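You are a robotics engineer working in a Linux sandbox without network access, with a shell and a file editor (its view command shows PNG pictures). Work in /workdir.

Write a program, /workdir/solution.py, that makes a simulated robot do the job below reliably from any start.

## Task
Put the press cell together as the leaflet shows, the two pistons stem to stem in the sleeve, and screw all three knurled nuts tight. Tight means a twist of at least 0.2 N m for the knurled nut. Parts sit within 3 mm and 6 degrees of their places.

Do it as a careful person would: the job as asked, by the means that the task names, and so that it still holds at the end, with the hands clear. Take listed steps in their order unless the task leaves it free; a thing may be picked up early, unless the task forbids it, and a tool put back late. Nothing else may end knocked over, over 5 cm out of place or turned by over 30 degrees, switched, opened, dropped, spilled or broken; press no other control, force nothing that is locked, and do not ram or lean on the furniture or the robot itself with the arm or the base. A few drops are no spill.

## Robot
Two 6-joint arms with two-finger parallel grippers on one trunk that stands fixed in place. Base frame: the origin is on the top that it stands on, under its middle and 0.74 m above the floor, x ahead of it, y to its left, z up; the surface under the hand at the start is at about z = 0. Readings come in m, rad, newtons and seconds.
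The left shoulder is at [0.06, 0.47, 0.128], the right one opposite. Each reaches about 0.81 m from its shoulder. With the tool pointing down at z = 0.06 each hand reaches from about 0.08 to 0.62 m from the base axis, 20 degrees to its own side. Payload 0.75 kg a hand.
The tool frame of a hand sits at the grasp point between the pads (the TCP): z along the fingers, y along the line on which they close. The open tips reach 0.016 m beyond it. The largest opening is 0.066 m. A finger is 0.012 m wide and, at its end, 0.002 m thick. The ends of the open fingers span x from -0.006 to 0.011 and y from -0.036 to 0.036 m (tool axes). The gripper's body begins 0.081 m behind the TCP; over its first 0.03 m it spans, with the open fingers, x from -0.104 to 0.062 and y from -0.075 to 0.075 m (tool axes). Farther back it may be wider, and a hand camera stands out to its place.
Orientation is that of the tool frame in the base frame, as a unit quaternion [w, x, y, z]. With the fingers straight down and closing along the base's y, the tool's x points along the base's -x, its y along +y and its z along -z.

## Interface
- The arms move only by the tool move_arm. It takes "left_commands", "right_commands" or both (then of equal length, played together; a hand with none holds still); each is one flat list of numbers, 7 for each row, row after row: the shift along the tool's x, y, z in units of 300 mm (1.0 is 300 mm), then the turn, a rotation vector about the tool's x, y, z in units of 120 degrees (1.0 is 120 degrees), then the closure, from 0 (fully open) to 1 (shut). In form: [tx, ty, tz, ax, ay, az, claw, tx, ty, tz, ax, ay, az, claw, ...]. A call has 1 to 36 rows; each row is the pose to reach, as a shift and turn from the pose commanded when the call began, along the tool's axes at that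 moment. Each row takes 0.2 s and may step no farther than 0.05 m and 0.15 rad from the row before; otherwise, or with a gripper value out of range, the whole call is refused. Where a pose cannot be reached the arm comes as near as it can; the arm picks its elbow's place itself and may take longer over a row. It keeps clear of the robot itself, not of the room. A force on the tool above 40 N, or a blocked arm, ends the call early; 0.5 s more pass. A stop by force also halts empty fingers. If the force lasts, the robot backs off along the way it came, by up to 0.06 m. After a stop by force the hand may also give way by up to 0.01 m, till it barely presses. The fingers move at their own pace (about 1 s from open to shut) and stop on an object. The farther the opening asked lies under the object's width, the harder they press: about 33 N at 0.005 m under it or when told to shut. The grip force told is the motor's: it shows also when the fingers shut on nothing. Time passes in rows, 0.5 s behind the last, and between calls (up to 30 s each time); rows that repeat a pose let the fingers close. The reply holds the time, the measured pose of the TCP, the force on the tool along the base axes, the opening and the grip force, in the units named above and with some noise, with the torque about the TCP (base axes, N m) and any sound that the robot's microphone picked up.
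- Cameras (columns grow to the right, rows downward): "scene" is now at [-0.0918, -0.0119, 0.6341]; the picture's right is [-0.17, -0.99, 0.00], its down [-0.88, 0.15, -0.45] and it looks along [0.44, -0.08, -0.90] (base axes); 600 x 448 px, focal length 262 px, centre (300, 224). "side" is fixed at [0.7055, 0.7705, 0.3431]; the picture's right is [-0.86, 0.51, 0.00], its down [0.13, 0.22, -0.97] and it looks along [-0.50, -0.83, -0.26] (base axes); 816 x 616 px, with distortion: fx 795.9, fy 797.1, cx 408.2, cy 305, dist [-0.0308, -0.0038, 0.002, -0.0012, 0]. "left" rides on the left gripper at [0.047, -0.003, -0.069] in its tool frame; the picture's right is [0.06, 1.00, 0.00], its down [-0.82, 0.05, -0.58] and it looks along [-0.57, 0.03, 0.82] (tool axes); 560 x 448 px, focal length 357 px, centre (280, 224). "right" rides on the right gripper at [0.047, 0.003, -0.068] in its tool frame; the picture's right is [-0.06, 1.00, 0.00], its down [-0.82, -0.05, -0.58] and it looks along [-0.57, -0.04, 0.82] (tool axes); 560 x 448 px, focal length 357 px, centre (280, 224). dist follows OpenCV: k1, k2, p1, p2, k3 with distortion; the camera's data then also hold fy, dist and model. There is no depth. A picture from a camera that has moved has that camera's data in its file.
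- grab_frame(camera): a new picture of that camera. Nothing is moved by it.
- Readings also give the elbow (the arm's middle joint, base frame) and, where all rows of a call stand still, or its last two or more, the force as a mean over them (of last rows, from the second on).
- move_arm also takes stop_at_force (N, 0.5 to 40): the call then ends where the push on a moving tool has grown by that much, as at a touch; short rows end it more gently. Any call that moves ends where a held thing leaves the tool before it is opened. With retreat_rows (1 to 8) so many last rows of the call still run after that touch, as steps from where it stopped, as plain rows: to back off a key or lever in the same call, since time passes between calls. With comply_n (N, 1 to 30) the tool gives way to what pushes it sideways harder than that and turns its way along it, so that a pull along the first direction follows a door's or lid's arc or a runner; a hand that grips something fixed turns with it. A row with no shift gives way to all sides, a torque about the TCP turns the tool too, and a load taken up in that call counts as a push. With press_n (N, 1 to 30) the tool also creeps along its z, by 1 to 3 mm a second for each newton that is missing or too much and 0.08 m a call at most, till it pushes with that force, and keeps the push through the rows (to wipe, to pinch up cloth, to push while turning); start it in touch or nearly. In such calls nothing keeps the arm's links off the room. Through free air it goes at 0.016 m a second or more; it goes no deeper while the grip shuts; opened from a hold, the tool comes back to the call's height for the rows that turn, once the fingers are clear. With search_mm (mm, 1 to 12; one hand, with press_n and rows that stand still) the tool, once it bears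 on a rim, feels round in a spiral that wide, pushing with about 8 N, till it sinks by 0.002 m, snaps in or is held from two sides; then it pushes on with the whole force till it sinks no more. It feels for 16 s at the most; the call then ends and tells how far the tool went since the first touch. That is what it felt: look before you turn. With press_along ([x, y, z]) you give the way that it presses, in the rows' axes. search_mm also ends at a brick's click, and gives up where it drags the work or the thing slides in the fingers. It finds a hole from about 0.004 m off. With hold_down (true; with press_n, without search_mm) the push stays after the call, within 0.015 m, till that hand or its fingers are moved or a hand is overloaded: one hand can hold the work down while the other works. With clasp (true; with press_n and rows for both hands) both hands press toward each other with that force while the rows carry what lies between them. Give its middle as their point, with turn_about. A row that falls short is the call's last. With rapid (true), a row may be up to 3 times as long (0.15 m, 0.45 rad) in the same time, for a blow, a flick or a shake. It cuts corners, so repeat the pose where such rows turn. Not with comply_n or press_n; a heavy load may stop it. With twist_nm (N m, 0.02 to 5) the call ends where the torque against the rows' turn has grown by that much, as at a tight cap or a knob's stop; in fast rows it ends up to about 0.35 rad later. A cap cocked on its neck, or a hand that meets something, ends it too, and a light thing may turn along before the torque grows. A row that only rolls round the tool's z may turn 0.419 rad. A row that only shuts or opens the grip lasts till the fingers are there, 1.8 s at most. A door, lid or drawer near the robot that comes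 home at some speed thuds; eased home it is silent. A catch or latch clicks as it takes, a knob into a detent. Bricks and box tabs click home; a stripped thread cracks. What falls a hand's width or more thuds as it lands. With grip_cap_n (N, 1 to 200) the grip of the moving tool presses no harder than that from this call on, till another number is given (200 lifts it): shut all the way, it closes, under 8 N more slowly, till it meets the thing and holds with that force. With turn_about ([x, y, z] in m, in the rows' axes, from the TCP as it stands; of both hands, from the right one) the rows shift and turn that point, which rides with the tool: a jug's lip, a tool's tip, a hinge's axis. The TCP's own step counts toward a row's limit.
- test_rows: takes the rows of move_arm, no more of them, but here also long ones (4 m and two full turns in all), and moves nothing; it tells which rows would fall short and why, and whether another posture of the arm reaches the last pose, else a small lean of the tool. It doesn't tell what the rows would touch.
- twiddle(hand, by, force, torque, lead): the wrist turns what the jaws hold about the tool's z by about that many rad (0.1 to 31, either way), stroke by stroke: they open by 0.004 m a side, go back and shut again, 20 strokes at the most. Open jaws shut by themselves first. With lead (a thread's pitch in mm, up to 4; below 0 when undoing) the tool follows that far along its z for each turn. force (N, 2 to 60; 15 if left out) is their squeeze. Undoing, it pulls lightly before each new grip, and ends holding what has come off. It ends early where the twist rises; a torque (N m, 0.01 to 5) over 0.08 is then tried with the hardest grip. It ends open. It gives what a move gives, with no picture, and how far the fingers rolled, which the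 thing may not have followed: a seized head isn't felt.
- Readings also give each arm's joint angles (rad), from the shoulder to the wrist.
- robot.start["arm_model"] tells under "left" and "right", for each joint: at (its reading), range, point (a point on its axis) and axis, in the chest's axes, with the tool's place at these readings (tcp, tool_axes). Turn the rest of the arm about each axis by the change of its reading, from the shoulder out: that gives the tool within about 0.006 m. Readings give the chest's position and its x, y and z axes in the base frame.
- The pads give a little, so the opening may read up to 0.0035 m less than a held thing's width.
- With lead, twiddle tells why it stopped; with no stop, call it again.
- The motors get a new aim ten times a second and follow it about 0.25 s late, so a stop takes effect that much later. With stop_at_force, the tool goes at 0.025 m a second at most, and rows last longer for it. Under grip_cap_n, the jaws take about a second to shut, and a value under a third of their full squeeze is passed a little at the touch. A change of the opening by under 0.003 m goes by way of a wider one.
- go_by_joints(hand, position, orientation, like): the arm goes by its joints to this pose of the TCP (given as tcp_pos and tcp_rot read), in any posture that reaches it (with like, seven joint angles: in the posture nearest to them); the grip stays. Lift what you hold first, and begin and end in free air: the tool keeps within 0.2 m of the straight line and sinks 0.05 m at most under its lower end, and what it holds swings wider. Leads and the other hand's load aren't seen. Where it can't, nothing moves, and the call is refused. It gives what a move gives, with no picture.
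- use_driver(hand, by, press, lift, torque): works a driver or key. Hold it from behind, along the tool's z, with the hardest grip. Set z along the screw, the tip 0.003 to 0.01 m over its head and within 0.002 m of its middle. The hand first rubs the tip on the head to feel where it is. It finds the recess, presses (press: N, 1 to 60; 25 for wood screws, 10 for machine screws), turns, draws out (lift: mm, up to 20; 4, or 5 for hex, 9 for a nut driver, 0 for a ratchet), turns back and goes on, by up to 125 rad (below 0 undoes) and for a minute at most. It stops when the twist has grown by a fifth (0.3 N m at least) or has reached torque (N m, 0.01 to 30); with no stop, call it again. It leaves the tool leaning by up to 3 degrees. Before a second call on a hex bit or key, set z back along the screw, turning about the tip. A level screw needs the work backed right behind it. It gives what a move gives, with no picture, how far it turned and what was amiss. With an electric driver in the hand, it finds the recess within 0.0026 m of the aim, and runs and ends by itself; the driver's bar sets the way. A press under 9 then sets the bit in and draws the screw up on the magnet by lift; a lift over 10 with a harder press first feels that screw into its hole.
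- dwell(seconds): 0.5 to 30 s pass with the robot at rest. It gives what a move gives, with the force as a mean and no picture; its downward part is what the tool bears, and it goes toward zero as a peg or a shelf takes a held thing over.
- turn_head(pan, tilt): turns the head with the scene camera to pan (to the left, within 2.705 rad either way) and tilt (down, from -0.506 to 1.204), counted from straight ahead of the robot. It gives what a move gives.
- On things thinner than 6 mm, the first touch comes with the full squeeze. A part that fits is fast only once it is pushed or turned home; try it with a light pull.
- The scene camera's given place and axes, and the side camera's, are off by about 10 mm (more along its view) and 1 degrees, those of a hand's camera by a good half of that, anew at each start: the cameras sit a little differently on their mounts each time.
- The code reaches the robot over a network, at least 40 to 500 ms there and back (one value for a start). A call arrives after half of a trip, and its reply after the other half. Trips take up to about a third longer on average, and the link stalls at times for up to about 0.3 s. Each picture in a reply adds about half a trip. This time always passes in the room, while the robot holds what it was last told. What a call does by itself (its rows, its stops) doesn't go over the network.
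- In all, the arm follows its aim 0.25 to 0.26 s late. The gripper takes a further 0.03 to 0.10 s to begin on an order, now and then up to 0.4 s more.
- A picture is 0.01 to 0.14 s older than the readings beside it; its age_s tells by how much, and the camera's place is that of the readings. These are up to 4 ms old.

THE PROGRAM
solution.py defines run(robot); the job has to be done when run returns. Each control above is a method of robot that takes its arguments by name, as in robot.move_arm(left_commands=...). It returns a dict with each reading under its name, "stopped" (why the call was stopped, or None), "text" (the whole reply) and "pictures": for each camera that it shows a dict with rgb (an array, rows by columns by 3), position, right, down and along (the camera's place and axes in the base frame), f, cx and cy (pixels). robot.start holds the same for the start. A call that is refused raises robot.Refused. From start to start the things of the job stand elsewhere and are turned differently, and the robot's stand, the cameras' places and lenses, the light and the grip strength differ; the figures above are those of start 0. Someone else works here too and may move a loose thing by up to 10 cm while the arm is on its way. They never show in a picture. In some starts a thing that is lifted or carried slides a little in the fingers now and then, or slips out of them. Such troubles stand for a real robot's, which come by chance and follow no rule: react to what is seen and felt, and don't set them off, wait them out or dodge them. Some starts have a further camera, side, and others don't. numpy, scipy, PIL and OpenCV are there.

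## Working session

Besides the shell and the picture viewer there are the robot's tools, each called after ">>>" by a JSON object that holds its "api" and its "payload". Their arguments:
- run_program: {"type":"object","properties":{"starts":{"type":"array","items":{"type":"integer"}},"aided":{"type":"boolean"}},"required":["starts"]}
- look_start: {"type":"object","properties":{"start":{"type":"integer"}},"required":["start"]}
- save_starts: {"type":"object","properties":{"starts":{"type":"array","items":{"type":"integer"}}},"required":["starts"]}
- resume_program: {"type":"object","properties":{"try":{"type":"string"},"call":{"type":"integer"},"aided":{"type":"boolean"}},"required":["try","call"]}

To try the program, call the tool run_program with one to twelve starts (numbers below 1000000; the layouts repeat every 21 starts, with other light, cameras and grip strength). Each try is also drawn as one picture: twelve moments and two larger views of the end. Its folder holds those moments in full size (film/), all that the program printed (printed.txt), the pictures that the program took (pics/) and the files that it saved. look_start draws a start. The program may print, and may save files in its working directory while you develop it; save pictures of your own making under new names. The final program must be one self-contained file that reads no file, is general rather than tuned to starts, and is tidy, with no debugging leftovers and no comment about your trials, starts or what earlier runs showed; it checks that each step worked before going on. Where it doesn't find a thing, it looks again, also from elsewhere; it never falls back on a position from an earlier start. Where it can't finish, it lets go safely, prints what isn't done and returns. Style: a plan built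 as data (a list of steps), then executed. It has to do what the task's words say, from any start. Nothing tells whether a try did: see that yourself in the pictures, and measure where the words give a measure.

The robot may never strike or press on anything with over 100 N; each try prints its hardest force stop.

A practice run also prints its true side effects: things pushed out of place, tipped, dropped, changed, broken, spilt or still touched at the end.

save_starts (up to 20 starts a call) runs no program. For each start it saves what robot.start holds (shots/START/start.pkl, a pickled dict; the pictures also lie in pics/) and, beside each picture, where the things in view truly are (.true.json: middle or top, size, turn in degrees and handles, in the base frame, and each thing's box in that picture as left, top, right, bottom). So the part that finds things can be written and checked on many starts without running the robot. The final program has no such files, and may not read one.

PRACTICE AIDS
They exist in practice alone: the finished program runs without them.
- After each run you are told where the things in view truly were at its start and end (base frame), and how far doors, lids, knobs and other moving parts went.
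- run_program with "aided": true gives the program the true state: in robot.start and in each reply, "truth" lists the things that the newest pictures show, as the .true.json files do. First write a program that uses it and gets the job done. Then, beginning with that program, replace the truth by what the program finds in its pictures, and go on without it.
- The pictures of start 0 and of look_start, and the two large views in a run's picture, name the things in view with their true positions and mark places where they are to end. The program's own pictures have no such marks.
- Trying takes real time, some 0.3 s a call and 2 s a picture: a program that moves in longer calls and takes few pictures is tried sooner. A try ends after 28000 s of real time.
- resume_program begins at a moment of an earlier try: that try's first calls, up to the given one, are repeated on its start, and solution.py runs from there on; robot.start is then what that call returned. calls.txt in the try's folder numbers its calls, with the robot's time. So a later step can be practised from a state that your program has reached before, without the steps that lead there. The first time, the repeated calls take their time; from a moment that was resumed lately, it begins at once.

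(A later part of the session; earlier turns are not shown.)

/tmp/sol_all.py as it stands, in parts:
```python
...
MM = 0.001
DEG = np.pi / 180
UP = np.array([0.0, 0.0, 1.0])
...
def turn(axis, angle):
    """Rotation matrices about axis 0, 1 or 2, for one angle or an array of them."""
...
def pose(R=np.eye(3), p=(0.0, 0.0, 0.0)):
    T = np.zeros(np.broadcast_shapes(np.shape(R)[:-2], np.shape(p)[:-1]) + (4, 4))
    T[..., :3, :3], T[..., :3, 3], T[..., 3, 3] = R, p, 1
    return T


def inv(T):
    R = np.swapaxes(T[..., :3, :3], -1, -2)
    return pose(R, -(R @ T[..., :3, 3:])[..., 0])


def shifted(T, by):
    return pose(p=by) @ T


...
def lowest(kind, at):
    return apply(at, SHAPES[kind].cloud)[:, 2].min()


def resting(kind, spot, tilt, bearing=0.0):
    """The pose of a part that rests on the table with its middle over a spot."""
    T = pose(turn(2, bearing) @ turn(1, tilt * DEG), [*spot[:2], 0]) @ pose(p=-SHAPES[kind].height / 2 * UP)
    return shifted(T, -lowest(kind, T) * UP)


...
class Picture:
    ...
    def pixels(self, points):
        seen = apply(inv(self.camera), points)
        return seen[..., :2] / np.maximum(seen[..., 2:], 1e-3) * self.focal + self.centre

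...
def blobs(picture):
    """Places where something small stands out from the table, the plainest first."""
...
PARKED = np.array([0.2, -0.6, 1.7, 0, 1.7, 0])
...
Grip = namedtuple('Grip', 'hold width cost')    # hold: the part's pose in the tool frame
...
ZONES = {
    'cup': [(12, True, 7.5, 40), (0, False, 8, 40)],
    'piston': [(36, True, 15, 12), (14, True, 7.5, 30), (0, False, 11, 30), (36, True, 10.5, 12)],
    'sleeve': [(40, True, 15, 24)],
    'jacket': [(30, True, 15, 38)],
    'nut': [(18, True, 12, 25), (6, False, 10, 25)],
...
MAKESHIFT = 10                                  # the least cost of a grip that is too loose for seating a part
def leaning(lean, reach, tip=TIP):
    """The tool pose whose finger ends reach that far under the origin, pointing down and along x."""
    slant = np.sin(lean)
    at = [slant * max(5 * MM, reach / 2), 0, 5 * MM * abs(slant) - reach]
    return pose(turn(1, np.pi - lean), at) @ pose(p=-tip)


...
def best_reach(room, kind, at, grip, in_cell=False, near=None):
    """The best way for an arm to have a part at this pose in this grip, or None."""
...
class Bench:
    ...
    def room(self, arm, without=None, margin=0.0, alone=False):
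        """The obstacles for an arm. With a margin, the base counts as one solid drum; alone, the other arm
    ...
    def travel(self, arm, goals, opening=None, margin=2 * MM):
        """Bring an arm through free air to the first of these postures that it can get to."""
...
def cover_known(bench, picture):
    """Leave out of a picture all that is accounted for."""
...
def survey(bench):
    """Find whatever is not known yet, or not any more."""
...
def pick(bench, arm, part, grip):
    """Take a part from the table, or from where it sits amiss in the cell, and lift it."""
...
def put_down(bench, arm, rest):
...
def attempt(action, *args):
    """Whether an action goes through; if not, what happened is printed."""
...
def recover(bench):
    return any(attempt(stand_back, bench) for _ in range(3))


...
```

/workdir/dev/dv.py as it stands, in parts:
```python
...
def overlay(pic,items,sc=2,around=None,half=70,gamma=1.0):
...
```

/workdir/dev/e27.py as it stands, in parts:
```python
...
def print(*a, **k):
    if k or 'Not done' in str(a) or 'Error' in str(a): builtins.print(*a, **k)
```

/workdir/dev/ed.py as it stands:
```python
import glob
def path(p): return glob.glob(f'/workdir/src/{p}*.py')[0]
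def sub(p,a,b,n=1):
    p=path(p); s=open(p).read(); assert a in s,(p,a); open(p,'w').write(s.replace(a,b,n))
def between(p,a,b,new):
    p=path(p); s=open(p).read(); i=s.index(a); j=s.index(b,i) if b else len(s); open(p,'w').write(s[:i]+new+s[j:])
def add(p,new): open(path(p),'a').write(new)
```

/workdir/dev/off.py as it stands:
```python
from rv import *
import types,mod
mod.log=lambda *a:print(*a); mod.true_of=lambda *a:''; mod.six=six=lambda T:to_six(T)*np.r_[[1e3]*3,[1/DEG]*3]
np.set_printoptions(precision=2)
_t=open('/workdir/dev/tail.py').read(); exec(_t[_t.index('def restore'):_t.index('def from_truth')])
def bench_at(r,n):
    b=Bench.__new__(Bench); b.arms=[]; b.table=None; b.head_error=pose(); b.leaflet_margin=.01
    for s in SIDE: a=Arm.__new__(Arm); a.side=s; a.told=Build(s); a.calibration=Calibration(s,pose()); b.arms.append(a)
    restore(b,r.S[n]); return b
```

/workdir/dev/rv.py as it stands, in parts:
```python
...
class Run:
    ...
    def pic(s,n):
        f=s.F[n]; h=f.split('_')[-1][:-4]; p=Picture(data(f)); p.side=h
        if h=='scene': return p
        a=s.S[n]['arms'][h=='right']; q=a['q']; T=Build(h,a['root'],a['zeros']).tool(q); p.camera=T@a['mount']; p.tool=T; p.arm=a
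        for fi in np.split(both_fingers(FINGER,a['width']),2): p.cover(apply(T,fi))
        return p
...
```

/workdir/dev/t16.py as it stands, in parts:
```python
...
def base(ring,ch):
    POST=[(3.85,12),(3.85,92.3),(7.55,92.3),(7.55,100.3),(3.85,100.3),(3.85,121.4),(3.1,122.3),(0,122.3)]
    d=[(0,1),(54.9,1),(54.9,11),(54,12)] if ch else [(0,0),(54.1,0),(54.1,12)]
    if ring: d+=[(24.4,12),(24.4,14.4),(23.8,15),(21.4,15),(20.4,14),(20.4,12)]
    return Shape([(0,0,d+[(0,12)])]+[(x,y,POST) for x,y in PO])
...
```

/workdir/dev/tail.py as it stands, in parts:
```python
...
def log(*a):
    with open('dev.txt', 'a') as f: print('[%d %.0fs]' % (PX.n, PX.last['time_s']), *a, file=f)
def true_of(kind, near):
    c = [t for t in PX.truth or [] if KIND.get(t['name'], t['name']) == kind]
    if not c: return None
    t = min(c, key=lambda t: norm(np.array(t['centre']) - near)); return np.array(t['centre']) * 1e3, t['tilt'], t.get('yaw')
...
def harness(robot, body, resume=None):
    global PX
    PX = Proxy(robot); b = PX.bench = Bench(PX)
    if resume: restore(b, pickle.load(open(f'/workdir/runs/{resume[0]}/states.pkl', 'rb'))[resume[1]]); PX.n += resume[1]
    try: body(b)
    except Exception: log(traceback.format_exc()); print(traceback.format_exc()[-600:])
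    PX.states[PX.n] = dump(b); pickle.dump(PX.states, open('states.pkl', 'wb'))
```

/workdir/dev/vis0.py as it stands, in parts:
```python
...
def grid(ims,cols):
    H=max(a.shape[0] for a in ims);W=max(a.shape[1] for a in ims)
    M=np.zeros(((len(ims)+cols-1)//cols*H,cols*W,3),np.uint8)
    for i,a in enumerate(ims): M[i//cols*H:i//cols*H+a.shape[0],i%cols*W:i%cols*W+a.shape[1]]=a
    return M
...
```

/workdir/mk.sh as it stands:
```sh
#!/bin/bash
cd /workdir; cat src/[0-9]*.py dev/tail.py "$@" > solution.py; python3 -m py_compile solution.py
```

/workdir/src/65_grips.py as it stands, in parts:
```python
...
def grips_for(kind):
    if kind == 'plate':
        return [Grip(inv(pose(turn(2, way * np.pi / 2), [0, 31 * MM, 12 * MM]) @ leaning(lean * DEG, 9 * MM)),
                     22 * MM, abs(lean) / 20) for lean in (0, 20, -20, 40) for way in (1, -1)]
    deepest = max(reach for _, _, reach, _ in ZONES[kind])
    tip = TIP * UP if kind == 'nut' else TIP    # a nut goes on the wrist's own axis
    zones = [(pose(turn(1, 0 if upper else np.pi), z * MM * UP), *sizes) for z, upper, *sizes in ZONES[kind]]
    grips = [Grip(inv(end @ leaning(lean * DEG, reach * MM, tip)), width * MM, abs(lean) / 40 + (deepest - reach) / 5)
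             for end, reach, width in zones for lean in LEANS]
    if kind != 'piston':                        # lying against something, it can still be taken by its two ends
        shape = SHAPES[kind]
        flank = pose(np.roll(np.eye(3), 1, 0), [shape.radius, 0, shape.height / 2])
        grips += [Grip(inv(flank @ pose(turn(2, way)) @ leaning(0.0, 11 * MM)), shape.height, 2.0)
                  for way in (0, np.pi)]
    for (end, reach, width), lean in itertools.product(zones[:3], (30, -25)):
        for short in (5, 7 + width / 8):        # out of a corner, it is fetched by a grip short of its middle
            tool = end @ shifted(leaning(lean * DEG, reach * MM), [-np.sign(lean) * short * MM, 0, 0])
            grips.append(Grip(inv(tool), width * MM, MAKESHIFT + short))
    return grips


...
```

```bash
cd /workdir/dev && cat tail.py; echo ----; cat e20.py; echo ----; cat e27.py; cat ../dt.sh; ls e*.py
```

```text
# ======================= dev harness
import json, pickle, time, traceback, os
np.set_printoptions(suppress=True, linewidth=200, precision=1)
KIND = {'insulating cup': 'cup', 'cell piston': 'piston', 'pellet sleeve': 'sleeve', 'steel jacket': 'jacket', 'three-armed top plate': 'plate', 'knurled nut': 'nut'}
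class Proxy:
    def __init__(s, robot):
        s.r = robot; s.start = robot.start; s.Refused = robot.Refused; s.n = 0; s.f = open('log.jsonl', 'w'); s.truth = robot.start.get('truth'); s.last = robot.start; s.bench = None; s.states = {}
    def __getattr__(s, name):
        def call(**kw):
            if s.bench is not None: s.states[s.n] = dump(s.bench)
            r = getattr(s.r, name)(**kw); s.n += 1
            if 'left_tcp_pos' in r: s.last = r
            if r.get('truth'): s.truth = r['truth']
            d = {k: v for k, v in r.items() if k not in ('pictures', 'arm_model') and (k != 'text' or name == 'twiddle' or len(kw) > 1 or r.get('stopped'))}
            d.update(n=s.n, call=name, kw={k: (len(v) // 7 if k.endswith('commands') else v) for k, v in kw.items()}, by=[f.name for f in traceback.extract_stack()[-7:-1]])
            s.f.write(json.dumps(d) + '\n'); s.f.flush()
            if r.get('stopped'): log(name, 'STOPPED', r['stopped'])
            return r
        return call
def dump(b):
    return dict(base=b.base, leaflet=b.leaflet, parts=[{k: v for k, v in vars(p).items() if k != 'shape'} for p in b.parts], extra={k: v for k, v in vars(b).items() if isinstance(v, (np.ndarray, float, int))},
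                arms=[dict(told=a.calibration.told_mount, mount=a.calibration.mount, root=a.build.root, zeros=a.build.zeros, aim=a.aim, q=a.q, width=a.width, opening=a.opening, fh=a.free_height, hold=a.hold, grip=a.grip and tuple(a.grip), part=b.parts.index(a.part) if a.part else None) for a in b.arms])
def restore(b, s):
    vars(b).update(s['extra']); b.base, b.leaflet, b.parts = rigid(s['base']), s['leaflet'], []
    for d in s['parts']: b.parts.append(Part(d['kind'], d['pose'])); vars(b.parts[-1]).update(d, pose=rigid(d['pose']))
    for a, d in zip(b.arms, s['arms']):
        c = a.calibration; c.told_mount, c.mount, c.build = d['told'], d['mount'], Build(a.side, d['root'], d['zeros'])
        a.free_height = d.get('fh', 0.0); a.grip = d.get('grip') and Grip(*d['grip'])
        a.aim, a.opening, a.hold, a.part, a.q, a.width = d['aim'], d['opening'], None if d['hold'] is None else rigid(d['hold']), None if d['part'] is None else b.parts[d['part']], d['q'], d['width']
def from_truth(b, th):
    b.leaflet = pose(turn(2, 89 * DEG), [-.17, -.043, 0]) @ pose(p=[0, -.0965, 0])
    for t in th:
        T = pose(turn(2, t.get('yaw', 0) * DEG), [*t['centre'][:2], 0])
        if t['name'] == 'press cell base': b.base = T
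        elif t['name'] == 'leaflet': b.leaflet = T @ pose(p=[0, -.0965, 0])
        elif t['name'] in KIND:
            k = KIND[t['name']]
            if k == 'plate': T = T @ pose(p=[0, -.0102, 0])
            b.parts.append(Part(k, T @ upside_down(k) if t['tilt'] > 90 else T))
def hull(b): b.table = cv2.convexHull((np.array([p.middle[:2] for p in b.parts] + [b.base[:2, 3], (0, .47), (0, -.47), (.16, .47), (.16, -.47)]) / MM).astype(np.float32))
def log(*a):
    with open('dev.txt', 'a') as f: print('[%d %.0fs]' % (PX.n, PX.last['time_s']), *a, file=f)
def true_of(kind, near):
    c = [t for t in PX.truth or [] if KIND.get(t['name'], t['name']) == kind]
    if not c: return None
    t = min(c, key=lambda t: norm(np.array(t['centre']) - near)); return np.array(t['centre']) * 1e3, t['tilt'], t.get('yaw')
def six(T): return to_six(T) * np.r_[[1e3] * 3, [1 / DEG] * 3]
def harness(robot, body, resume=None):
    global PX
    PX = Proxy(robot); b = PX.bench = Bench(PX)
    if resume: restore(b, pickle.load(open(f'/workdir/runs/{resume[0]}/states.pkl', 'rb'))[resume[1]]); PX.n += resume[1]
    try: body(b)
    except Exception: log(traceback.format_exc()); print(traceback.format_exc()[-600:])
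    PX.states[PX.n] = dump(b); pickle.dump(PX.states, open('states.pkl', 'wb'))
----
UPTO = 10
def body(b):
    attempt(b.clear_the_view); rest(b)
def rest(b):
    for st in PLAN[sum(p.seated for p in b.parts):UPTO]:
        log('STEP', st.name, time.strftime('%H:%M:%S'))
        if not achieve(b, st): log('GAVE UP'); print('Not done', st.name); return
    recover(b); log('END', time.strftime('%H:%M:%S'))
def run(robot): harness(robot, body)
----
import builtins
def print(*a, **k):
    if k or 'Not done' in str(a) or 'Error' in str(a): builtins.print(*a, **k)
#!/bin/bash
# dt.sh run [grep pattern]
sed -E 's/array\(//g; s/\]\),/]/g; s/ +/ /g; s/\[ /[/g; s/ \]/]/g; s/\. / /g; s/\.\]/]/g' /workdir/runs/$1/dev.txt | grep -E "${2:-.}" | cut -c1-${W:-200}
e1.py
e10.py
e11.py
e12.py
e13.py
e14.py
e15.py
e16.py
e2.py
e20.py
e21.py
e22.py
e23.py
e24.py
e25.py
e26.py
e27.py
e3.py
e4.py
e5.py
e6.py
e7.py
e8.py
e9.py
ed.py
```

```bash
cd /workdir/dev && python3 - <<'E'
from ed import *
sub('65',"""leaning(0.0, 11 * MM)), shape.height, 2.0)
                  for way in (0, np.pi)]""","""leaning(0.0, reach * MM)), shape.height, cost)
                  for reach, cost in ((11, 2.0), (5, MAKESHIFT)) for way in (0, np.pi)]""")
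E
cat > e28.py <<'E'
def edge(kind, zone, lean, level):
    z, upper, reach, width = ZONES[kind][zone]
    short = (5, 7 + width / 8, 8 + width / 6)[level]
    tool = pose(turn(1, 0 if upper else np.pi), z * MM * UP) @ shifted(leaning(lean * DEG, reach * MM), [-np.sign(lean) * short * MM, 0, 0])
    return Grip(inv(tool), width * MM, 15)
def one(b, part, rng):
    for _ in range(30):
        zone, lean, level = rng.integers(min(3, len(ZONES[part.kind]))), rng.choice([30, -25]), rng.choice([0, 1, 1, 2, 2])
        g = edge(part.kind, zone, lean, level)
        arms = [a for a in b.arms if best_reach(b.room(a, without=part, alone=True), part.kind, part.pose, g)]
        if arms: break
    else: return
    arm = arms[0]; tag = f'EDGE {part.kind} z{zone} lean{lean} L{level}'; log(tag, 'begin')
    try:
        pick(b, arm, part, g)
        rest = shifted(part.pose, -lowest(part.kind, part.pose) * UP)
        rest = resting(part.kind, part.middle, 0 if part.pose[2, 2] > 0 else 180)
        log(tag, 'lifted', part.middle * 1e3, true_of(part.kind, part.middle), 'w %.1f' % (arm.width * 1e3))
        b.travel(arm, PARKED)
        put_down(b, arm, rest)
        log(tag, 'DONE', part.middle * 1e3, true_of(part.kind, part.middle))
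    except Trouble as t:
        log(tag, 'FAILED', t); recover(b)
def body(b):
    attempt(b.clear_the_view); survey(b)
    rng = np.random.default_rng(int(abs(b.base[0, 3]) * 1e7))
    for kind in ('cup', 'nut', 'jacket', 'piston', 'sleeve'):
        ps = [p for p in b.parts if p.kind == kind]
        if ps: one(b, ps[rng.integers(len(ps))], rng)
def run(robot): harness(robot, body)
E
cd ..; ./mk.sh dev/e28.py dev/e27.py
```

```text
(no output)
```

>>> {"api": "run_program", "payload": {"starts": [123,124,125,126,127,128,129,130], "aided": true}}

```text
start 123: the program ran to its end; ended at 384 s after 151 calls; force stops 0; side effects: none; picture: runs/050_start123/film.png
truly, at the start (base frame, m): press cell base middle [0.088, -0.093, 0.062], turned 150.0 degrees; insulating cup middle [0.33, -0.103, 0.006], turned -47.0 degrees; cell piston middle [0.303, -0.031, 0.018], turned -49.0 degrees; pellet sleeve middle [0.098, 0.066, 0.02], turned -136.0 degrees; steel jacket middle [0.217, 0.045, 0.015], turned 149.0 degrees; cell piston middle [0.356, -0.466, 0.018], turned 156.0 degrees; insulating cup middle [0.152, -0.195, 0.006], turned -33.0 degrees; three-armed top plate middle [0.608, -0.27, 0.006], turned -145.0 degrees; knurled nut middle [0.199, -0.042, 0.009], turned 105.0 degrees; knurled nut middle [0.428, -0.239, 0.009], turned 90.0 degrees; knurled nut middle [0.357, -0.196, 0.009], turned -132.0 degrees; leaflet middle [0.427, 0.118, 0.133], turned -39.0 degrees
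truly, at the end (base frame, m): press cell base middle [0.088, -0.093, 0.062], turned 150.0 degrees; insulating cup middle [0.337, -0.114, 0.006], turned -49.0 degrees; cell piston middle [0.304, -0.032, 0.018], turned -57.0 degrees; pellet sleeve middle [0.1, 0.067, 0.02], turned -140.0 degrees; steel jacket middle [0.248, 0.044, 0.015], turned 146.0 degrees; cell piston middle [0.356, -0.466, 0.018], turned 156.0 degrees; insulating cup middle [0.152, -0.195, 0.006], turned -33.0 degrees; three-armed top plate middle [0.608, -0.27, 0.006], turned -145.0 degrees; knurled nut middle [0.199, -0.042, 0.009], turned 105.0 degrees; knurled nut middle [0.433, -0.246, 0.009], turned 80.0 degrees; knurled nut middle [0.357, -0.196, 0.009], turned -132.0 degrees; leaflet middle [0.427, 0.118, 0.133], turned -39.0 degrees

start 124: the program ran to its end; ended at 447 s after 188 calls; force stops 0; side effects: none; picture: runs/050_start124/film.png
truly, at the start (base frame, m): press cell base middle [0.269, 0.055, 0.062], turned 137.0 degrees; insulating cup middle [0.137, -0.136, 0.006], turned 49.0 degrees; cell piston middle [0.131, 0.14, 0.018], turned 91.0 degrees; pellet sleeve middle [-0.023, 0.23, 0.02], turned -138.0 degrees; steel jacket middle [0.1, 0.212, 0.015], turned 34.0 degrees; cell piston middle [0.22, -0.416, 0.018], turned 164.0 degrees; insulating cup middle [0.298, -0.193, 0.006], turned -28.0 degrees; three-armed top plate middle [0.491, -0.149, 0.006], turned 54.0 degrees; knurled nut middle [0.377, -0.273, 0.009], turned 173.0 degrees; knurled nut middle [0.209, -0.16, 0.009], turned -98.0 degrees; knurled nut middle [0.353, -0.103, 0.009], turned -53.0 degrees; leaflet middle [0.437, 0.163, 0.133], turned -42.0 degrees
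truly, at the end (base frame, m): press cell base middle [0.269, 0.055, 0.062], turned 137.0 degrees; insulating cup middle [0.137, -0.134, 0.006], turned 55.0 degrees; cell piston middle [0.13, 0.142, 0.018], turned 94.0 degrees; pellet sleeve middle [-0.023, 0.229, 0.02], turned -143.0 degrees; steel jacket middle [0.1, 0.215, 0.015], turned 34.0 degrees; cell piston middle [0.22, -0.416, 0.018], turned 164.0 degrees; insulating cup middle [0.298, -0.193, 0.006], turned -28.0 degrees; three-armed top plate middle [0.491, -0.149, 0.006], turned 54.0 degrees; knurled nut middle [0.377, -0.273, 0.009], turned 173.0 degrees; knurled nut middle [0.209, -0.16, 0.009], turned -98.0 degrees; knurled nut middle [0.352, -0.102, 0.009], turned -55.0 degrees

start 125: the program ran to its end; ended at 374 s after 182 calls; force stops 0; side effects: none; picture: runs/050_start125/film.png
truly, at the start (base frame, m): press cell base middle [0.228, 0.118, 0.062], turned 134.0 degrees; insulating cup middle [0.467, 0.182, 0.006], turned 71.0 degrees; cell piston middle [0.223, -0.07, 0.018], turned -27.0 degrees; pellet sleeve middle [0.313, -0.18, 0.02], turned -136.0 degrees; steel jacket middle [0.364, -0.023, 0.015], turned -147.0 degrees; cell piston middle [0.237, -0.165, 0.018], turned 139.0 degrees; insulating cup middle [0.267, -0.295, 0.006], turned -97.0 degrees; three-armed top plate middle [0.402, -0.397, 0.006], turned 86.0 degrees; knurled nut middle [0.241, -0.459, 0.009], turned 161.0 degrees; knurled nut middle [0.278, -0.237, 0.009], turned -5.0 degrees; knurled nut middle [0.246, -0.393, 0.009], turned -56.0 degrees
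truly, at the end (base frame, m): press cell base middle [0.228, 0.118, 0.062], turned 134.0 degrees; insulating cup middle [0.466, 0.18, 0.006], turned 80.0 degrees; cell piston middle [0.223, -0.069, 0.018], turned -27.0 degrees; pellet sleeve middle [0.312, -0.18, 0.02], turned -133.0 degrees; steel jacket middle [0.363, -0.021, 0.015], turned -149.0 degrees; cell piston middle [0.237, -0.165, 0.018], turned 139.0 degrees; insulating cup middle [0.267, -0.295, 0.006], turned -97.0 degrees; three-armed top plate middle [0.402, -0.397, 0.006], turned 86.0 degrees; knurled nut middle [0.241, -0.459, 0.009], turned 161.0 degrees; knurled nut middle [0.278, -0.238, 0.009], turned -5.0 degrees; knurled nut middle [0.246, -0.393, 0.009], turned -56.0 degrees; leaflet middle [0.631, -0.152, 0.133], turned -98.0 degrees

start 126: the program ran to its end; ended at 884 s after 244 calls; force stops 0; side effects: none; picture: runs/050_start126/film.png
truly, at the start (base frame, m): press cell base middle [0.256, -0.127, 0.062], turned 60.0 degrees; insulating cup middle [0.11, 0.005, 0.006], turned 88.0 degrees; cell piston middle [0.042, -0.23, 0.018], turned 99.0 degrees; pellet sleeve middle [-0.005, -0.292, 0.02], turned -13.0 degrees; steel jacket middle [0.304, -0.26, 0.015], turned -162.0 degrees; cell piston middle [0.385, 0.025, 0.018], turned 40.0 degrees; insulating cup middle [0.284, 0.0, 0.006], turned 117.0 degrees; three-armed top plate middle [0.147, 0.224, 0.006], turned -88.0 degrees; knurled nut middle [0.325, 0.15, 0.009], turned 78.0 degrees; knurled nut middle [0.04, 0.075, 0.009], turned 115.0 degrees; knurled nut middle [0.22, 0.363, 0.009], turned -88.0 degrees
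truly, at the end (base frame, m): press cell base middle [0.256, -0.127, 0.062], turned 60.0 degrees; insulating cup middle [0.11, 0.005, 0.006], turned 88.0 degrees; cell piston middle [0.042, -0.23, 0.018], turned 99.0 degrees; pellet sleeve middle [-0.005, -0.292, 0.02], turned -13.0 degrees; steel jacket middle [0.304, -0.26, 0.015], turned -162.0 degrees; cell piston middle [0.385, 0.025, 0.018], turned 40.0 degrees; insulating cup middle [0.284, 0.0, 0.006], turned 117.0 degrees; three-armed top plate middle [0.147, 0.224, 0.006], turned -88.0 degrees; knurled nut middle [0.325, 0.15, 0.009], turned 78.0 degrees; knurled nut middle [0.04, 0.075, 0.009], turned 115.0 degrees; knurled nut middle [0.22, 0.363, 0.009], turned -88.0 degrees

start 127: the program ran to its end; ended at 320 s after 146 calls; force stops 0; side effects: ssc jacket on the floor; picture: runs/050_start127/film.png
truly, at the start (base frame, m): press cell base middle [0.066, -0.228, 0.062], turned 172.0 degrees; insulating cup middle [-0.043, -0.096, 0.006], turned 26.0 degrees; cell piston middle [0.196, -0.031, 0.018], turned 10.0 degrees; pellet sleeve middle [0.058, 0.131, 0.02], turned -142.0 degrees; steel jacket middle [0.181, 0.119, 0.015], turned -87.0 degrees; cell piston middle [0.134, -0.133, 0.018], turned -109.0 degrees; insulating cup middle [0.297, -0.062, 0.006], turned -81.0 degrees; three-armed top plate middle [0.38, -0.138, 0.006], turned -154.0 degrees; knurled nut middle [0.486, -0.059, 0.009], turned 136.0 degrees; knurled nut middle [0.215, -0.163, 0.009], turned 165.0 degrees; knurled nut middle [0.364, -0.361, 0.009], turned 13.0 degrees; leaflet middle [0.384, 0.194, 0.133], turned -39.0 degrees
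truly, at the end (base frame, m):

start 128: the program ran to its end; ended at 368 s after 169 calls; force stops 0; side effects: none; picture: runs/050_start128/film.png
truly, at the start (base frame, m): press cell base middle [0.162, -0.064, 0.062], turned 117.0 degrees; insulating cup middle [0.402, 0.13, 0.006], turned 133.0 degrees; cell piston middle [0.341, 0.305, 0.018], turned 127.0 degrees; pellet sleeve middle [0.451, 0.026, 0.02], turned 15.0 degrees; steel jacket middle [0.219, 0.166, 0.015], turned -112.0 degrees; cell piston middle [0.391, -0.413, 0.018], turned 152.0 degrees; insulating cup middle [0.236, -0.251, 0.006], turned -127.0 degrees; three-armed top plate middle [0.349, -0.544, 0.006], turned 176.0 degrees; knurled nut middle [0.343, -0.149, 0.009], turned 118.0 degrees; knurled nut middle [0.199, -0.412, 0.009], turned 124.0 degrees; knurled nut middle [0.41, -0.309, 0.009], turned 46.0 degrees; leaflet middle [0.606, -0.158, 0.133], turned -86.0 degrees
truly, at the end (base frame, m): press cell base middle [0.162, -0.064, 0.062], turned 117.0 degrees; insulating cup middle [0.395, 0.115, 0.006], turned 121.0 degrees; cell piston middle [0.33, 0.301, 0.018], turned 128.0 degrees; pellet sleeve middle [0.456, 0.031, 0.02], turned 13.0 degrees; steel jacket middle [0.22, 0.17, 0.015], turned -110.0 degrees; cell piston middle [0.391, -0.413, 0.018], turned 152.0 degrees; insulating cup middle [0.236, -0.251, 0.006], turned -127.0 degrees; three-armed top plate middle [0.349, -0.544, 0.006], turned 176.0 degrees; knurled nut middle [0.343, -0.149, 0.009], turned 118.0 degrees; knurled nut middle [0.614, -0.48, 0.013], turned -7.0 degrees; knurled nut middle [0.41, -0.309, 0.009], turned 46.0 degrees; leaflet middle [0.606, -0.158, 0.133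], turned -86.0 degrees

start 129: the program ran to its end; ended at 347 s after 169 calls; force stops 0; side effects: none; picture: runs/050_start129/film.png
truly, at the start (base frame, m): press cell base middle [0.269, -0.036, 0.062], turned -57.0 degrees; insulating cup middle [0.231, 0.08, 0.006], turned 35.0 degrees; cell piston middle [0.074, -0.061, 0.018], turned 171.0 degrees; pellet sleeve middle [0.132, 0.107, 0.02], turned -4.0 degrees; steel jacket middle [0.112, 0.269, 0.015], turned -6.0 degrees; cell piston middle [0.436, -0.277, 0.018], turned -89.0 degrees; insulating cup middle [0.346, -0.136, 0.006], turned -53.0 degrees; three-armed top plate middle [0.18, -0.255, 0.006], turned -47.0 degrees; knurled nut middle [0.284, -0.342, 0.009], turned 114.0 degrees; knurled nut middle [0.464, -0.089, 0.009], turned -31.0 degrees; knurled nut middle [0.251, -0.178, 0.009], turned -164.0 degrees; leaflet middle [0.503, 0.101, 0.133], turned -48.0 degrees
truly, at the end (base frame, m): press cell base middle [0.269, -0.036, 0.062], turned -57.0 degrees; insulating cup middle [0.231, 0.08, 0.006], turned 35.0 degrees; cell piston middle [0.063, -0.066, 0.018], turned 156.0 degrees; pellet sleeve middle [0.132, 0.106, 0.02], turned -8.0 degrees; steel jacket middle [0.113, 0.269, 0.015], turned -5.0 degrees; cell piston middle [0.436, -0.277, 0.018], turned -89.0 degrees; insulating cup middle [0.341, -0.147, 0.006], turned -48.0 degrees; three-armed top plate middle [0.18, -0.255, 0.006], turned -47.0 degrees; knurled nut middle [0.284, -0.343, 0.009], turned 116.0 degrees; knurled nut middle [0.464, -0.089, 0.009], turned -31.0 degrees; knurled nut middle [0.251, -0.178, 0.009], turned -164.0 degrees; leaflet middle [0.503, 0.101, 0.133], turned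 -48.0 degrees

start 130: the program ran to its end; ended at 375 s after 158 calls; force stops 0; side effects: none; picture: runs/050_start130/film.png
truly, at the start (base frame, m): press cell base middle [0.331, -0.095, 0.062], turned -22.0 degrees; insulating cup middle [0.165, -0.075, 0.006], turned 17.0 degrees; cell piston middle [0.118, -0.004, 0.018], turned -44.0 degrees; pellet sleeve middle [0.055, -0.184, 0.02], turned -7.0 degrees; steel jacket middle [0.204, 0.036, 0.015], turned -115.0 degrees; cell piston middle [0.583, -0.452, 0.018], turned -118.0 degrees; insulating cup middle [0.368, -0.297, 0.006], turned -45.0 degrees; three-armed top plate middle [0.243, -0.365, 0.006], turned -97.0 degrees; knurled nut middle [0.344, -0.235, 0.009], turned 57.0 degrees; knurled nut middle [0.435, -0.456, 0.009], turned -22.0 degrees; knurled nut middle [0.422, -0.32, 0.009], turned 84.0 degrees; leaflet middle [0.496, 0.072, 0.133], turned -50.0 degrees
truly, at the end (base frame, m): press cell base middle [0.331, -0.095, 0.062], turned -22.0 degrees; insulating cup middle [0.165, -0.075, 0.006], turned 17.0 degrees; cell piston middle [0.075, -0.004, 0.012], turned -108.0 degrees; pellet sleeve middle [0.056, -0.185, 0.02], turned -5.0 degrees; steel jacket middle [0.191, 0.036, 0.015], turned -118.0 degrees; cell piston middle [0.583, -0.452, 0.018], turned -118.0 degrees; insulating cup middle [0.366, -0.309, 0.006], turned -45.0 degrees; three-armed top plate middle [0.243, -0.365, 0.006], turned -97.0 degrees; knurled nut middle [0.343, -0.234, 0.009], turned 96.0 degrees; knurled nut middle [0.435, -0.456, 0.009], turned -22.0 degrees; knurled nut middle [0.422, -0.32, 0.009], turned 84.0 degrees
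```

```bash
cd /workdir; for s in 123 124 125 126 127 128 129 130; do echo == $s; W=170 ./dt.sh 050_start$s 'EDGE.*(lifted|DONE|FAILED)|Error|Trouble|TROUBLE'; done; cat runs/050_start126/printed.txt
```

```text
== 123
[82 231s] EDGE cup z0 lean-25 L2 FAILED the fingers did not close on the cup as expected
[94 261s] EDGE nut z0 lean30 L2 FAILED the fingers did not close on the nut as expected
[106 289s] EDGE jacket z0 lean-25 L1 FAILED the left arm was stopped in row 6 (left hand): the held thing left the tool; the commanded pose is now the measured one
[120 317s] EDGE piston z0 lean30 L2 lifted [306.7 -33.1 62.9] ([305., -33., 63] 0, -49.0) w 10.7
[131 342s] EDGE piston z0 lean30 L2 DONE [306 -32.3 18] ([304., -32., 18] 0, -57.0)
[141 361s] EDGE sleeve z0 lean-25 L1 lifted [100 65.3 65.8] ([99., 66., 66] 0, -136.0) w 22.5
[151 383s] EDGE sleeve z0 lean-25 L1 DONE [100.7 66.3 20] ([100., 67., 20] 0, -140.0)
== 124
[88 230s] EDGE cup z0 lean30 L0 lifted [137.8 -135.2 54.1] ([137., -137., 53] 0, 50.0) w 38.6
[99 258s] EDGE cup z0 lean30 L0 DONE [137.4 -131.4 6] ([137., -134., 6] 0, 55.0)
[111 281s] EDGE nut z0 lean-25 L0 lifted [352.8 -98.3 56.4] ([353., -103., 55] 0, -53.0) w 24.2
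[122 309s] EDGE nut z0 lean-25 L0 DONE [352.9 -97.6 9] ([352., -102., 9] 0, -55.0)
[132 331s] EDGE jacket z0 lean-25 L0 lifted [97 216 61] ([100., 213., 61] 0, 34.0) w 37.4
[143 354s] EDGE jacket z0 lean-25 L0 DONE [96.6 218 15] ([100., 215., 15] 0, 34.0)
[155 376s] EDGE piston z1 lean-25 L1 lifted [128.4 144.1 63.3] ([131., 141., 64] 0, 92.0) w 27.7
[166 400s] EDGE piston z1 lean-25 L1 DONE [128.1 145.4 18] ([130., 142., 18] 0, 94.0)
[178 424s] EDGE sleeve z0 lean-25 L2 lifted [-25 231 64.9] ([-22., 229., 65] 0, -138.0) w 21.5
[188 446s] EDGE sleeve z0 lean-25 L2 DONE [-25.6 230.2 20] ([-23., 229., 20] 0, -143.0)
== 125
[83 196s] EDGE cup z0 lean30 L0 lifted [462.1 184.1 52.2] ([466., 180., 52] 0, 75.0) w 38.6
[94 216s] EDGE cup z0 lean30 L0 DONE [461.6 184.6 6] ([466., 180., 6] 0, 80.0)
[105 234s] EDGE nut z0 lean-25 L0 lifted [277.6 -234.4 53.3] ([278., -237., 54] 0, -5.0) w 24.1
[115 249s] EDGE nut z0 lean-25 L0 DONE [277.3 -236 9] ([278., -238., 9] 0, -5.0)
[127 272s] EDGE jacket z0 lean-25 L2 lifted [360.5 -19.3 56.7] ([363., -23., 57] 0, -147.0) w 35.0
[137 293s] EDGE jacket z0 lean-25 L2 DONE [360.4 -17.4 15] ([363., -21., 15] 0, -149.0)
[149 312s] EDGE piston z0 lean-25 L2 lifted [220.5 -67.2 62.4] ([223., -70., 63] 0, -26.0) w 10.6
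[160 335s] EDGE piston z0 lean-25 L2 DONE [220.3 -66.1 18] ([223., -69., 18] 0, -27.0)
[171 356s] EDGE sleeve z0 lean-25 L2 lifted [311.8 -176.6 65.6] ([313., -179., 66] 0, -136.0) w 21.0
[182 374s] EDGE sleeve z0 lean-25 L2 DONE [311.1 -177.5 20] ([312., -180., 20] 0, -133.0)
== 126
 raise Trouble('not to be found: ' + ', '.join(missing(bench).elements()))
<run_path>.Trouble: not to be found: plate
== 127
[81 188s] EDGE cup z1 lean30 L1 FAILED the fingers did not close on the cup as expected
[92 208s] EDGE nut z0 lean-25 L1 lifted [363.9 -362.4 51.5] ([364., -361., 9] 0, 13.0) w 23.0
[102 224s] EDGE nut z0 lean-25 L1 DONE [360.4 -363.7 9] ([364., -361., 9] 0, 13.0)
[114 246s] EDGE jacket z0 lean-25 L2 lifted [181.1 119.4 59.3] ([181., 119., 15] 0, -87.0) w 34.7
[115 251s] EDGE jacket z0 lean-25 L2 FAILED the left arm was stopped in row 19 (left hand): the held thing left the tool; the commanded pose is now the measured one
[125 272s] EDGE piston z1 lean-25 L1 FAILED the fingers did not close on the piston as expected
[135 294s] EDGE sleeve z0 lean30 L2 lifted [58.5 131 64.9] ([58., 131., 20] 0, -142.0) w 21.1
[146 320s] EDGE sleeve z0 lean30 L2 DONE [58.6 132.1 20] ([58., 131., 20] 0, -142.0)
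== 128
[96 231s] EDGE cup z0 lean30 L1 FAILED the fingers did not close on the cup as expected
[107 251s] EDGE nut z0 lean-25 L2 lifted [197.3 -411.3 53.7] ([200., -412., 54] 0, 124.0) w 22.0
[109 257s] EDGE nut z0 lean-25 L2 FAILED the right arm was stopped in row 5 (right hand): the held thing left the tool; the commanded pose is now the measured one
[123 280s] EDGE jacket z0 lean30 L1 lifted [215.1 169.5 56.9] ([221., 168., 57] 0, -111.0) w 36.3
[133 303s] EDGE jacket z0 lean30 L1 DONE [214.2 171.3 15] ([220., 170., 15] 0, -110.0)
[145 323s] EDGE piston z1 lean30 L1 FAILED the fingers did not close on the piston as expected
[158 347s] EDGE sleeve z0 lean30 L2 lifted [450.5 30.5 64.8] ([455., 28., 65] 0, 14.0) w 21.8
[169 368s] EDGE sleeve z0 lean30 L2 DONE [452 31.9 20] ([456., 31., 20] 0, 13.0)
== 129
[92 206s] EDGE cup z1 lean30 L2 FAILED the fingers did not close on the cup as expected
[104 228s] EDGE nut z0 lean-25 L1 lifted [276.4 -344.1 55.5] ([284., -343., 55] 0, 114.0) w 22.8
[114 243s] EDGE nut z0 lean-25 L1 DONE [277 -344 9] ([284., -343., 9] 0, 116.0)
[125 261s] EDGE jacket z0 lean-25 L2 lifted [106.6 268 60.7] ([112., 268., 61] 0, -6.0) w 34.3
[135 278s] EDGE jacket z0 lean-25 L2 DONE [106.8 268.2 15] ([113., 269., 15] 0, -5.0)
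[146 297s] EDGE piston z1 lean30 L1 FAILED the fingers did not close on the piston as expected
[158 322s] EDGE sleeve z0 lean30 L1 lifted [125.4 105.8 66.2] ([132., 106., 66] 0, -4.0) w 22.3
[169 347s] EDGE sleeve z0 lean30 L1 DONE [126 105.7 20] ([132., 106., 20] 0, -8.0)
== 130
[87 225s] EDGE cup z1 lean30 L2 FAILED the fingers did not close on the cup as expected
[99 249s] EDGE nut z0 lean-25 L1 lifted [345.4 -237.1 54.8] ([343., -235., 55] 0, 57.0) w 23.2
[110 269s] EDGE nut z0 lean-25 L1 DONE [344.6 -237.2 9] ([343., -234., 9] 0, 96.0)
[120 292s] EDGE jacket z0 lean-25 L2 FAILED the fingers did not close on the jacket as expected
[132 318s] EDGE piston z0 lean-25 L2 FAILED the left arm was stopped in row 4 (left hand): the held thing left the tool; the commanded pose is now the measured one
[147 348s] EDGE sleeve z0 lean-25 L1 lifted [58.5 -185.8 67.6] ([56., -185., 69] 0, -7.0) w 22.1
[158 374s] EDGE sleeve z0 lean-25 L1 DONE [58.5 -185.9 20] ([56., -185., 20] 0, -5.0)
```

```bash
cd /workdir; W=190 ./dt.sh 050_start126 | grep -v "base view" | head -120
```

```text
[8 12s] base in overview 0.79 [261 -126.5 8.1] ([256., -127., 62] 0, 60.0)
[47 127s] arms apart [5.4 -2.3 0 0 0 0.6]
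[52 141s] head 0.82 [1 -3 12.2 -0.4 -0.1 0.3]
[54 143s] inspect [215 375 8]
[56 147s] found nut [220.7 365.5 8.9] tilt 0 nut1:0.80/26 ([220., 363., 9] 0, -88.0)
[56 147s] inspect [325 157.5 8]
[58 151s] found nut [326.9 153.2 8.7] tilt 0 nut1:0.80/26 ([325., 150., 9] 0, 78.0)
[58 151s] inspect [385 30 8]
[60 156s] found piston [388.1 28.4 17.9] tilt 0 pis1:0.86/80 ([385., 25., 18] 0, 40.0)
[60 156s] inspect [287.5 5 8]
[62 159s] hollow 0.002 
[62 159s] found cup [287.6 2.1 5.7] tilt 180 cup-1:0.81/66 ([284., 0., 6] 180, 117.0)
[62 159s] inspect [110 5 8]
[64 163s] hollow 0.397 
[64 163s] found cup [113 5.4 6] tilt 0 cup1:0.77/83 cup-1:0.73/52 pis-1:0.53/30 cup-1:0.52/27 ([110., 5., 6] 0, 88.0)
[64 163s] inspect [40 80 8]
[66 166s] found nut [42.2 75.7 8.9] tilt 0 nut1:0.81/27 ([40., 75., 9] 0, 115.0)
[66 166s] inspect [-200 217.5 8]
[68 170s] inspect [-87.5 165 8]
[70 177s] inspect [-80 -130 8]
[73 192s] inspect [42.5 -235 8]
[75 198s] found piston [45.7 -230 18.2] tilt 0 pis1:0.70/60 ([42., -230., 18] 0, 99.0)
[75 198s] inspect [-5 -305 8]
[77 202s] found sleeve [-0.9 -292.2 20] tilt 0 sle1:0.77/69 ([-5., -292., 20] 0, -13.0)
[77 202s] inspect [315 -262.5 8]
[79 207s] found jacket [308.5 -257.9 15.3] tilt 0 jac1:0.73/101 ([304., -260., 15] 0, -162.0)
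[79 207s] inspect [480 665 8]
[82 215s] inspect [315 662.5 8]
[84 222s] inspect [375 662.5 8]
[89 239s] inspect [-187.5 652.5 8]
[91 245s] inspect [-200 202.5 8]
[93 259s] inspect [-80 157.5 8]
[95 267s] inspect [355 -280 8]
[98 281s] inspect [17.5 -332.5 8]
[100 288s] inspect [62.5 -255 8]
[105 306s] inspect [-27.5 -295 8]
[107 310s] inspect [197.5 380 8]
[110 322s] inspect [-75 -12.5 8]
[113 334s] inspect [305 170 8]
[116 344s] inspect [287.5 32.5 8]
[118 351s] inspect [187.5 -100 8]
[146 445s] ROUND [260 -125.6 60]
[146 445s] rough 0.35 1269
[146 445s] astray plate 0.39 1235 [225.4 -184.7 133.1] tilt 20 ([147., 224., 6] 0, -88.0)
[164 541s] ROUND [-77.5 127.5 8]
[164 541s] rough 0.50 1536
[164 541s] astray plate 0.50 1509 [-146.1 78 61] tilt 35 ([147., 224., 6] 0, -88.0)
[181 630s] ROUND [-90 167.5 8]
[181 630s] rough 0.35 1686
[181 630s] astray plate 0.36 1622 [-73.9 114.1 -14.2] tilt 47 ([147., 224., 6] 0, -88.0)
[181 630s] inspect [220 -100 8]
[185 665s] inspect [360 -100 8]
[187 670s] inspect [220 -240 8]
[189 676s] inspect [360 -240 8]
[191 682s] inspect [220 40 8]
[194 694s] inspect [80 -100 8]
[197 705s] inspect [360 40 8]
[200 717s] inspect [80 -240 8]
[203 728s] inspect [500 -100 8]
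[205 735s] inspect [80 40 8]
[208 747s] inspect [220 -380 8]
[211 758s] inspect [500 -240 8]
[213 765s] inspect [360 -380 8]
[215 771s] inspect [500 40 8]
[218 782s] inspect [220 180 8]
[220 788s] inspect [80 -380 8]
[223 802s] inspect [-60 -100 8]
[225 806s] inspect [360 180 8]
[228 821s] inspect [-60 -240 8]
[231 833s] inspect [500 -380 8]
[233 842s] inspect [80 180 8]
[236 855s] inspect [-60 40 8]
[238 862s] inspect [640 -100 8]
[241 873s] inspect [500 180 8]
[244 884s] Traceback (most recent call last):
 File "solution.py", line 2268, in harness
 try: body(b)
 ~~~~^^^
 File "solution.py", line 2295, in body
 attempt(b.clear_the_view); survey(b)
 ~~~~~~^^^
 File "solution.py", line 1662, in survey
 find_parts(bench)
 ~~~~~~~~~~^^^^^^^
 File "solution.py", line 1655, in find_parts
 raise Trouble('not to be found: ' + ', '.join(missing(bench).elements()))
<run_path>.Trouble: not to be found: plate
```

```bash
cd /workdir/dev; cat > r126.py <<'E'
from off import *
r=Run('050_start126')
print([(k,os.path.basename(f)) for k,f in sorted(r.F.items()) if k<90 or 215<k<240])
ims=[]
for n in (54,220,236):
    b=bench_at(r,n); p=r.pic(n)
    if p.side=='scene': p.camera=p.camera@b.head_error
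    raw=overlay(p,[],sc=1)
    cover_known(b,p); bl=blobs(p); print(n,np.array(bl)[:8]*1e3)
    a=overlay(p,[],sc=1); a[p.covered>0]=(a[p.covered>0]*[.7,.7,1]).astype(np.uint8)
    for s in bl: cv2.circle(a,p.pixels(s[None])[0].astype(int),5,(0,255,255))
    ims.append(cv2.resize(a,(840,630)))
cv2.imwrite('/workdir/v/a.png',grid(ims,2))
E
timeout 300 python3 r126.py
```

```text
[(1, '001_left.png'), (2, '002_right.png'), (8, '010_scene.png'), (10, '013_right.png'), (12, '016_right.png'), (14, '019_right.png'), (18, '024_right.png'), (22, '030_right.png'), (24, '033_right.png'), (26, '036_right.png'), (29, '041_left.png'), (31, '044_left.png'), (35, '049_left.png'), (39, '055_left.png'), (41, '058_left.png'), (45, '063_left.png'), (47, '065_left.png'), (52, '072_scene.png'), (54, '074_scene.png'), (56, '076_left.png'), (58, '079_left.png'), (60, '081_left.png'), (62, '083_left.png'), (64, '086_left.png'), (66, '088_left.png'), (68, '091_left.png'), (70, '093_left.png'), (73, '097_right.png'), (75, '100_right.png'), (77, '102_right.png'), (79, '104_right.png'), (82, '108_left.png'), (84, '110_left.png'), (86, '113_left.png'), (89, '116_scene.png'), (218, '263_left.png'), (220, '265_left.png'), (223, '268_right.png'), (225, '270_right.png'), (228, '273_left.png'), (231, '277_right.png'), (233, '279_right.png'), (236, '282_left.png'), (238, '284_left.png')]
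54 [[  42.5 -235.     8. ]
 [ 215.   375.     8. ]
 [ 325.   157.5    8. ]
 [  -5.  -305.     8. ]
 [ 385.    30.     8. ]
 [ 110.     5.     8. ]
 [ 287.5    5.     8. ]
 [  40.    80.     8. ]]
220 [[177.5 225.    8. ]
 [132.5 190.    8. ]
 [ 55.   97.5   8. ]
 [320.  170.    8. ]]
236 [[127.5 202.5   8. ]
 [115.  260.    8. ]
 [-67.5  65.    8. ]
 [-67.5  97.5   8. ]
 [ 50.   95.    8. ]]
```

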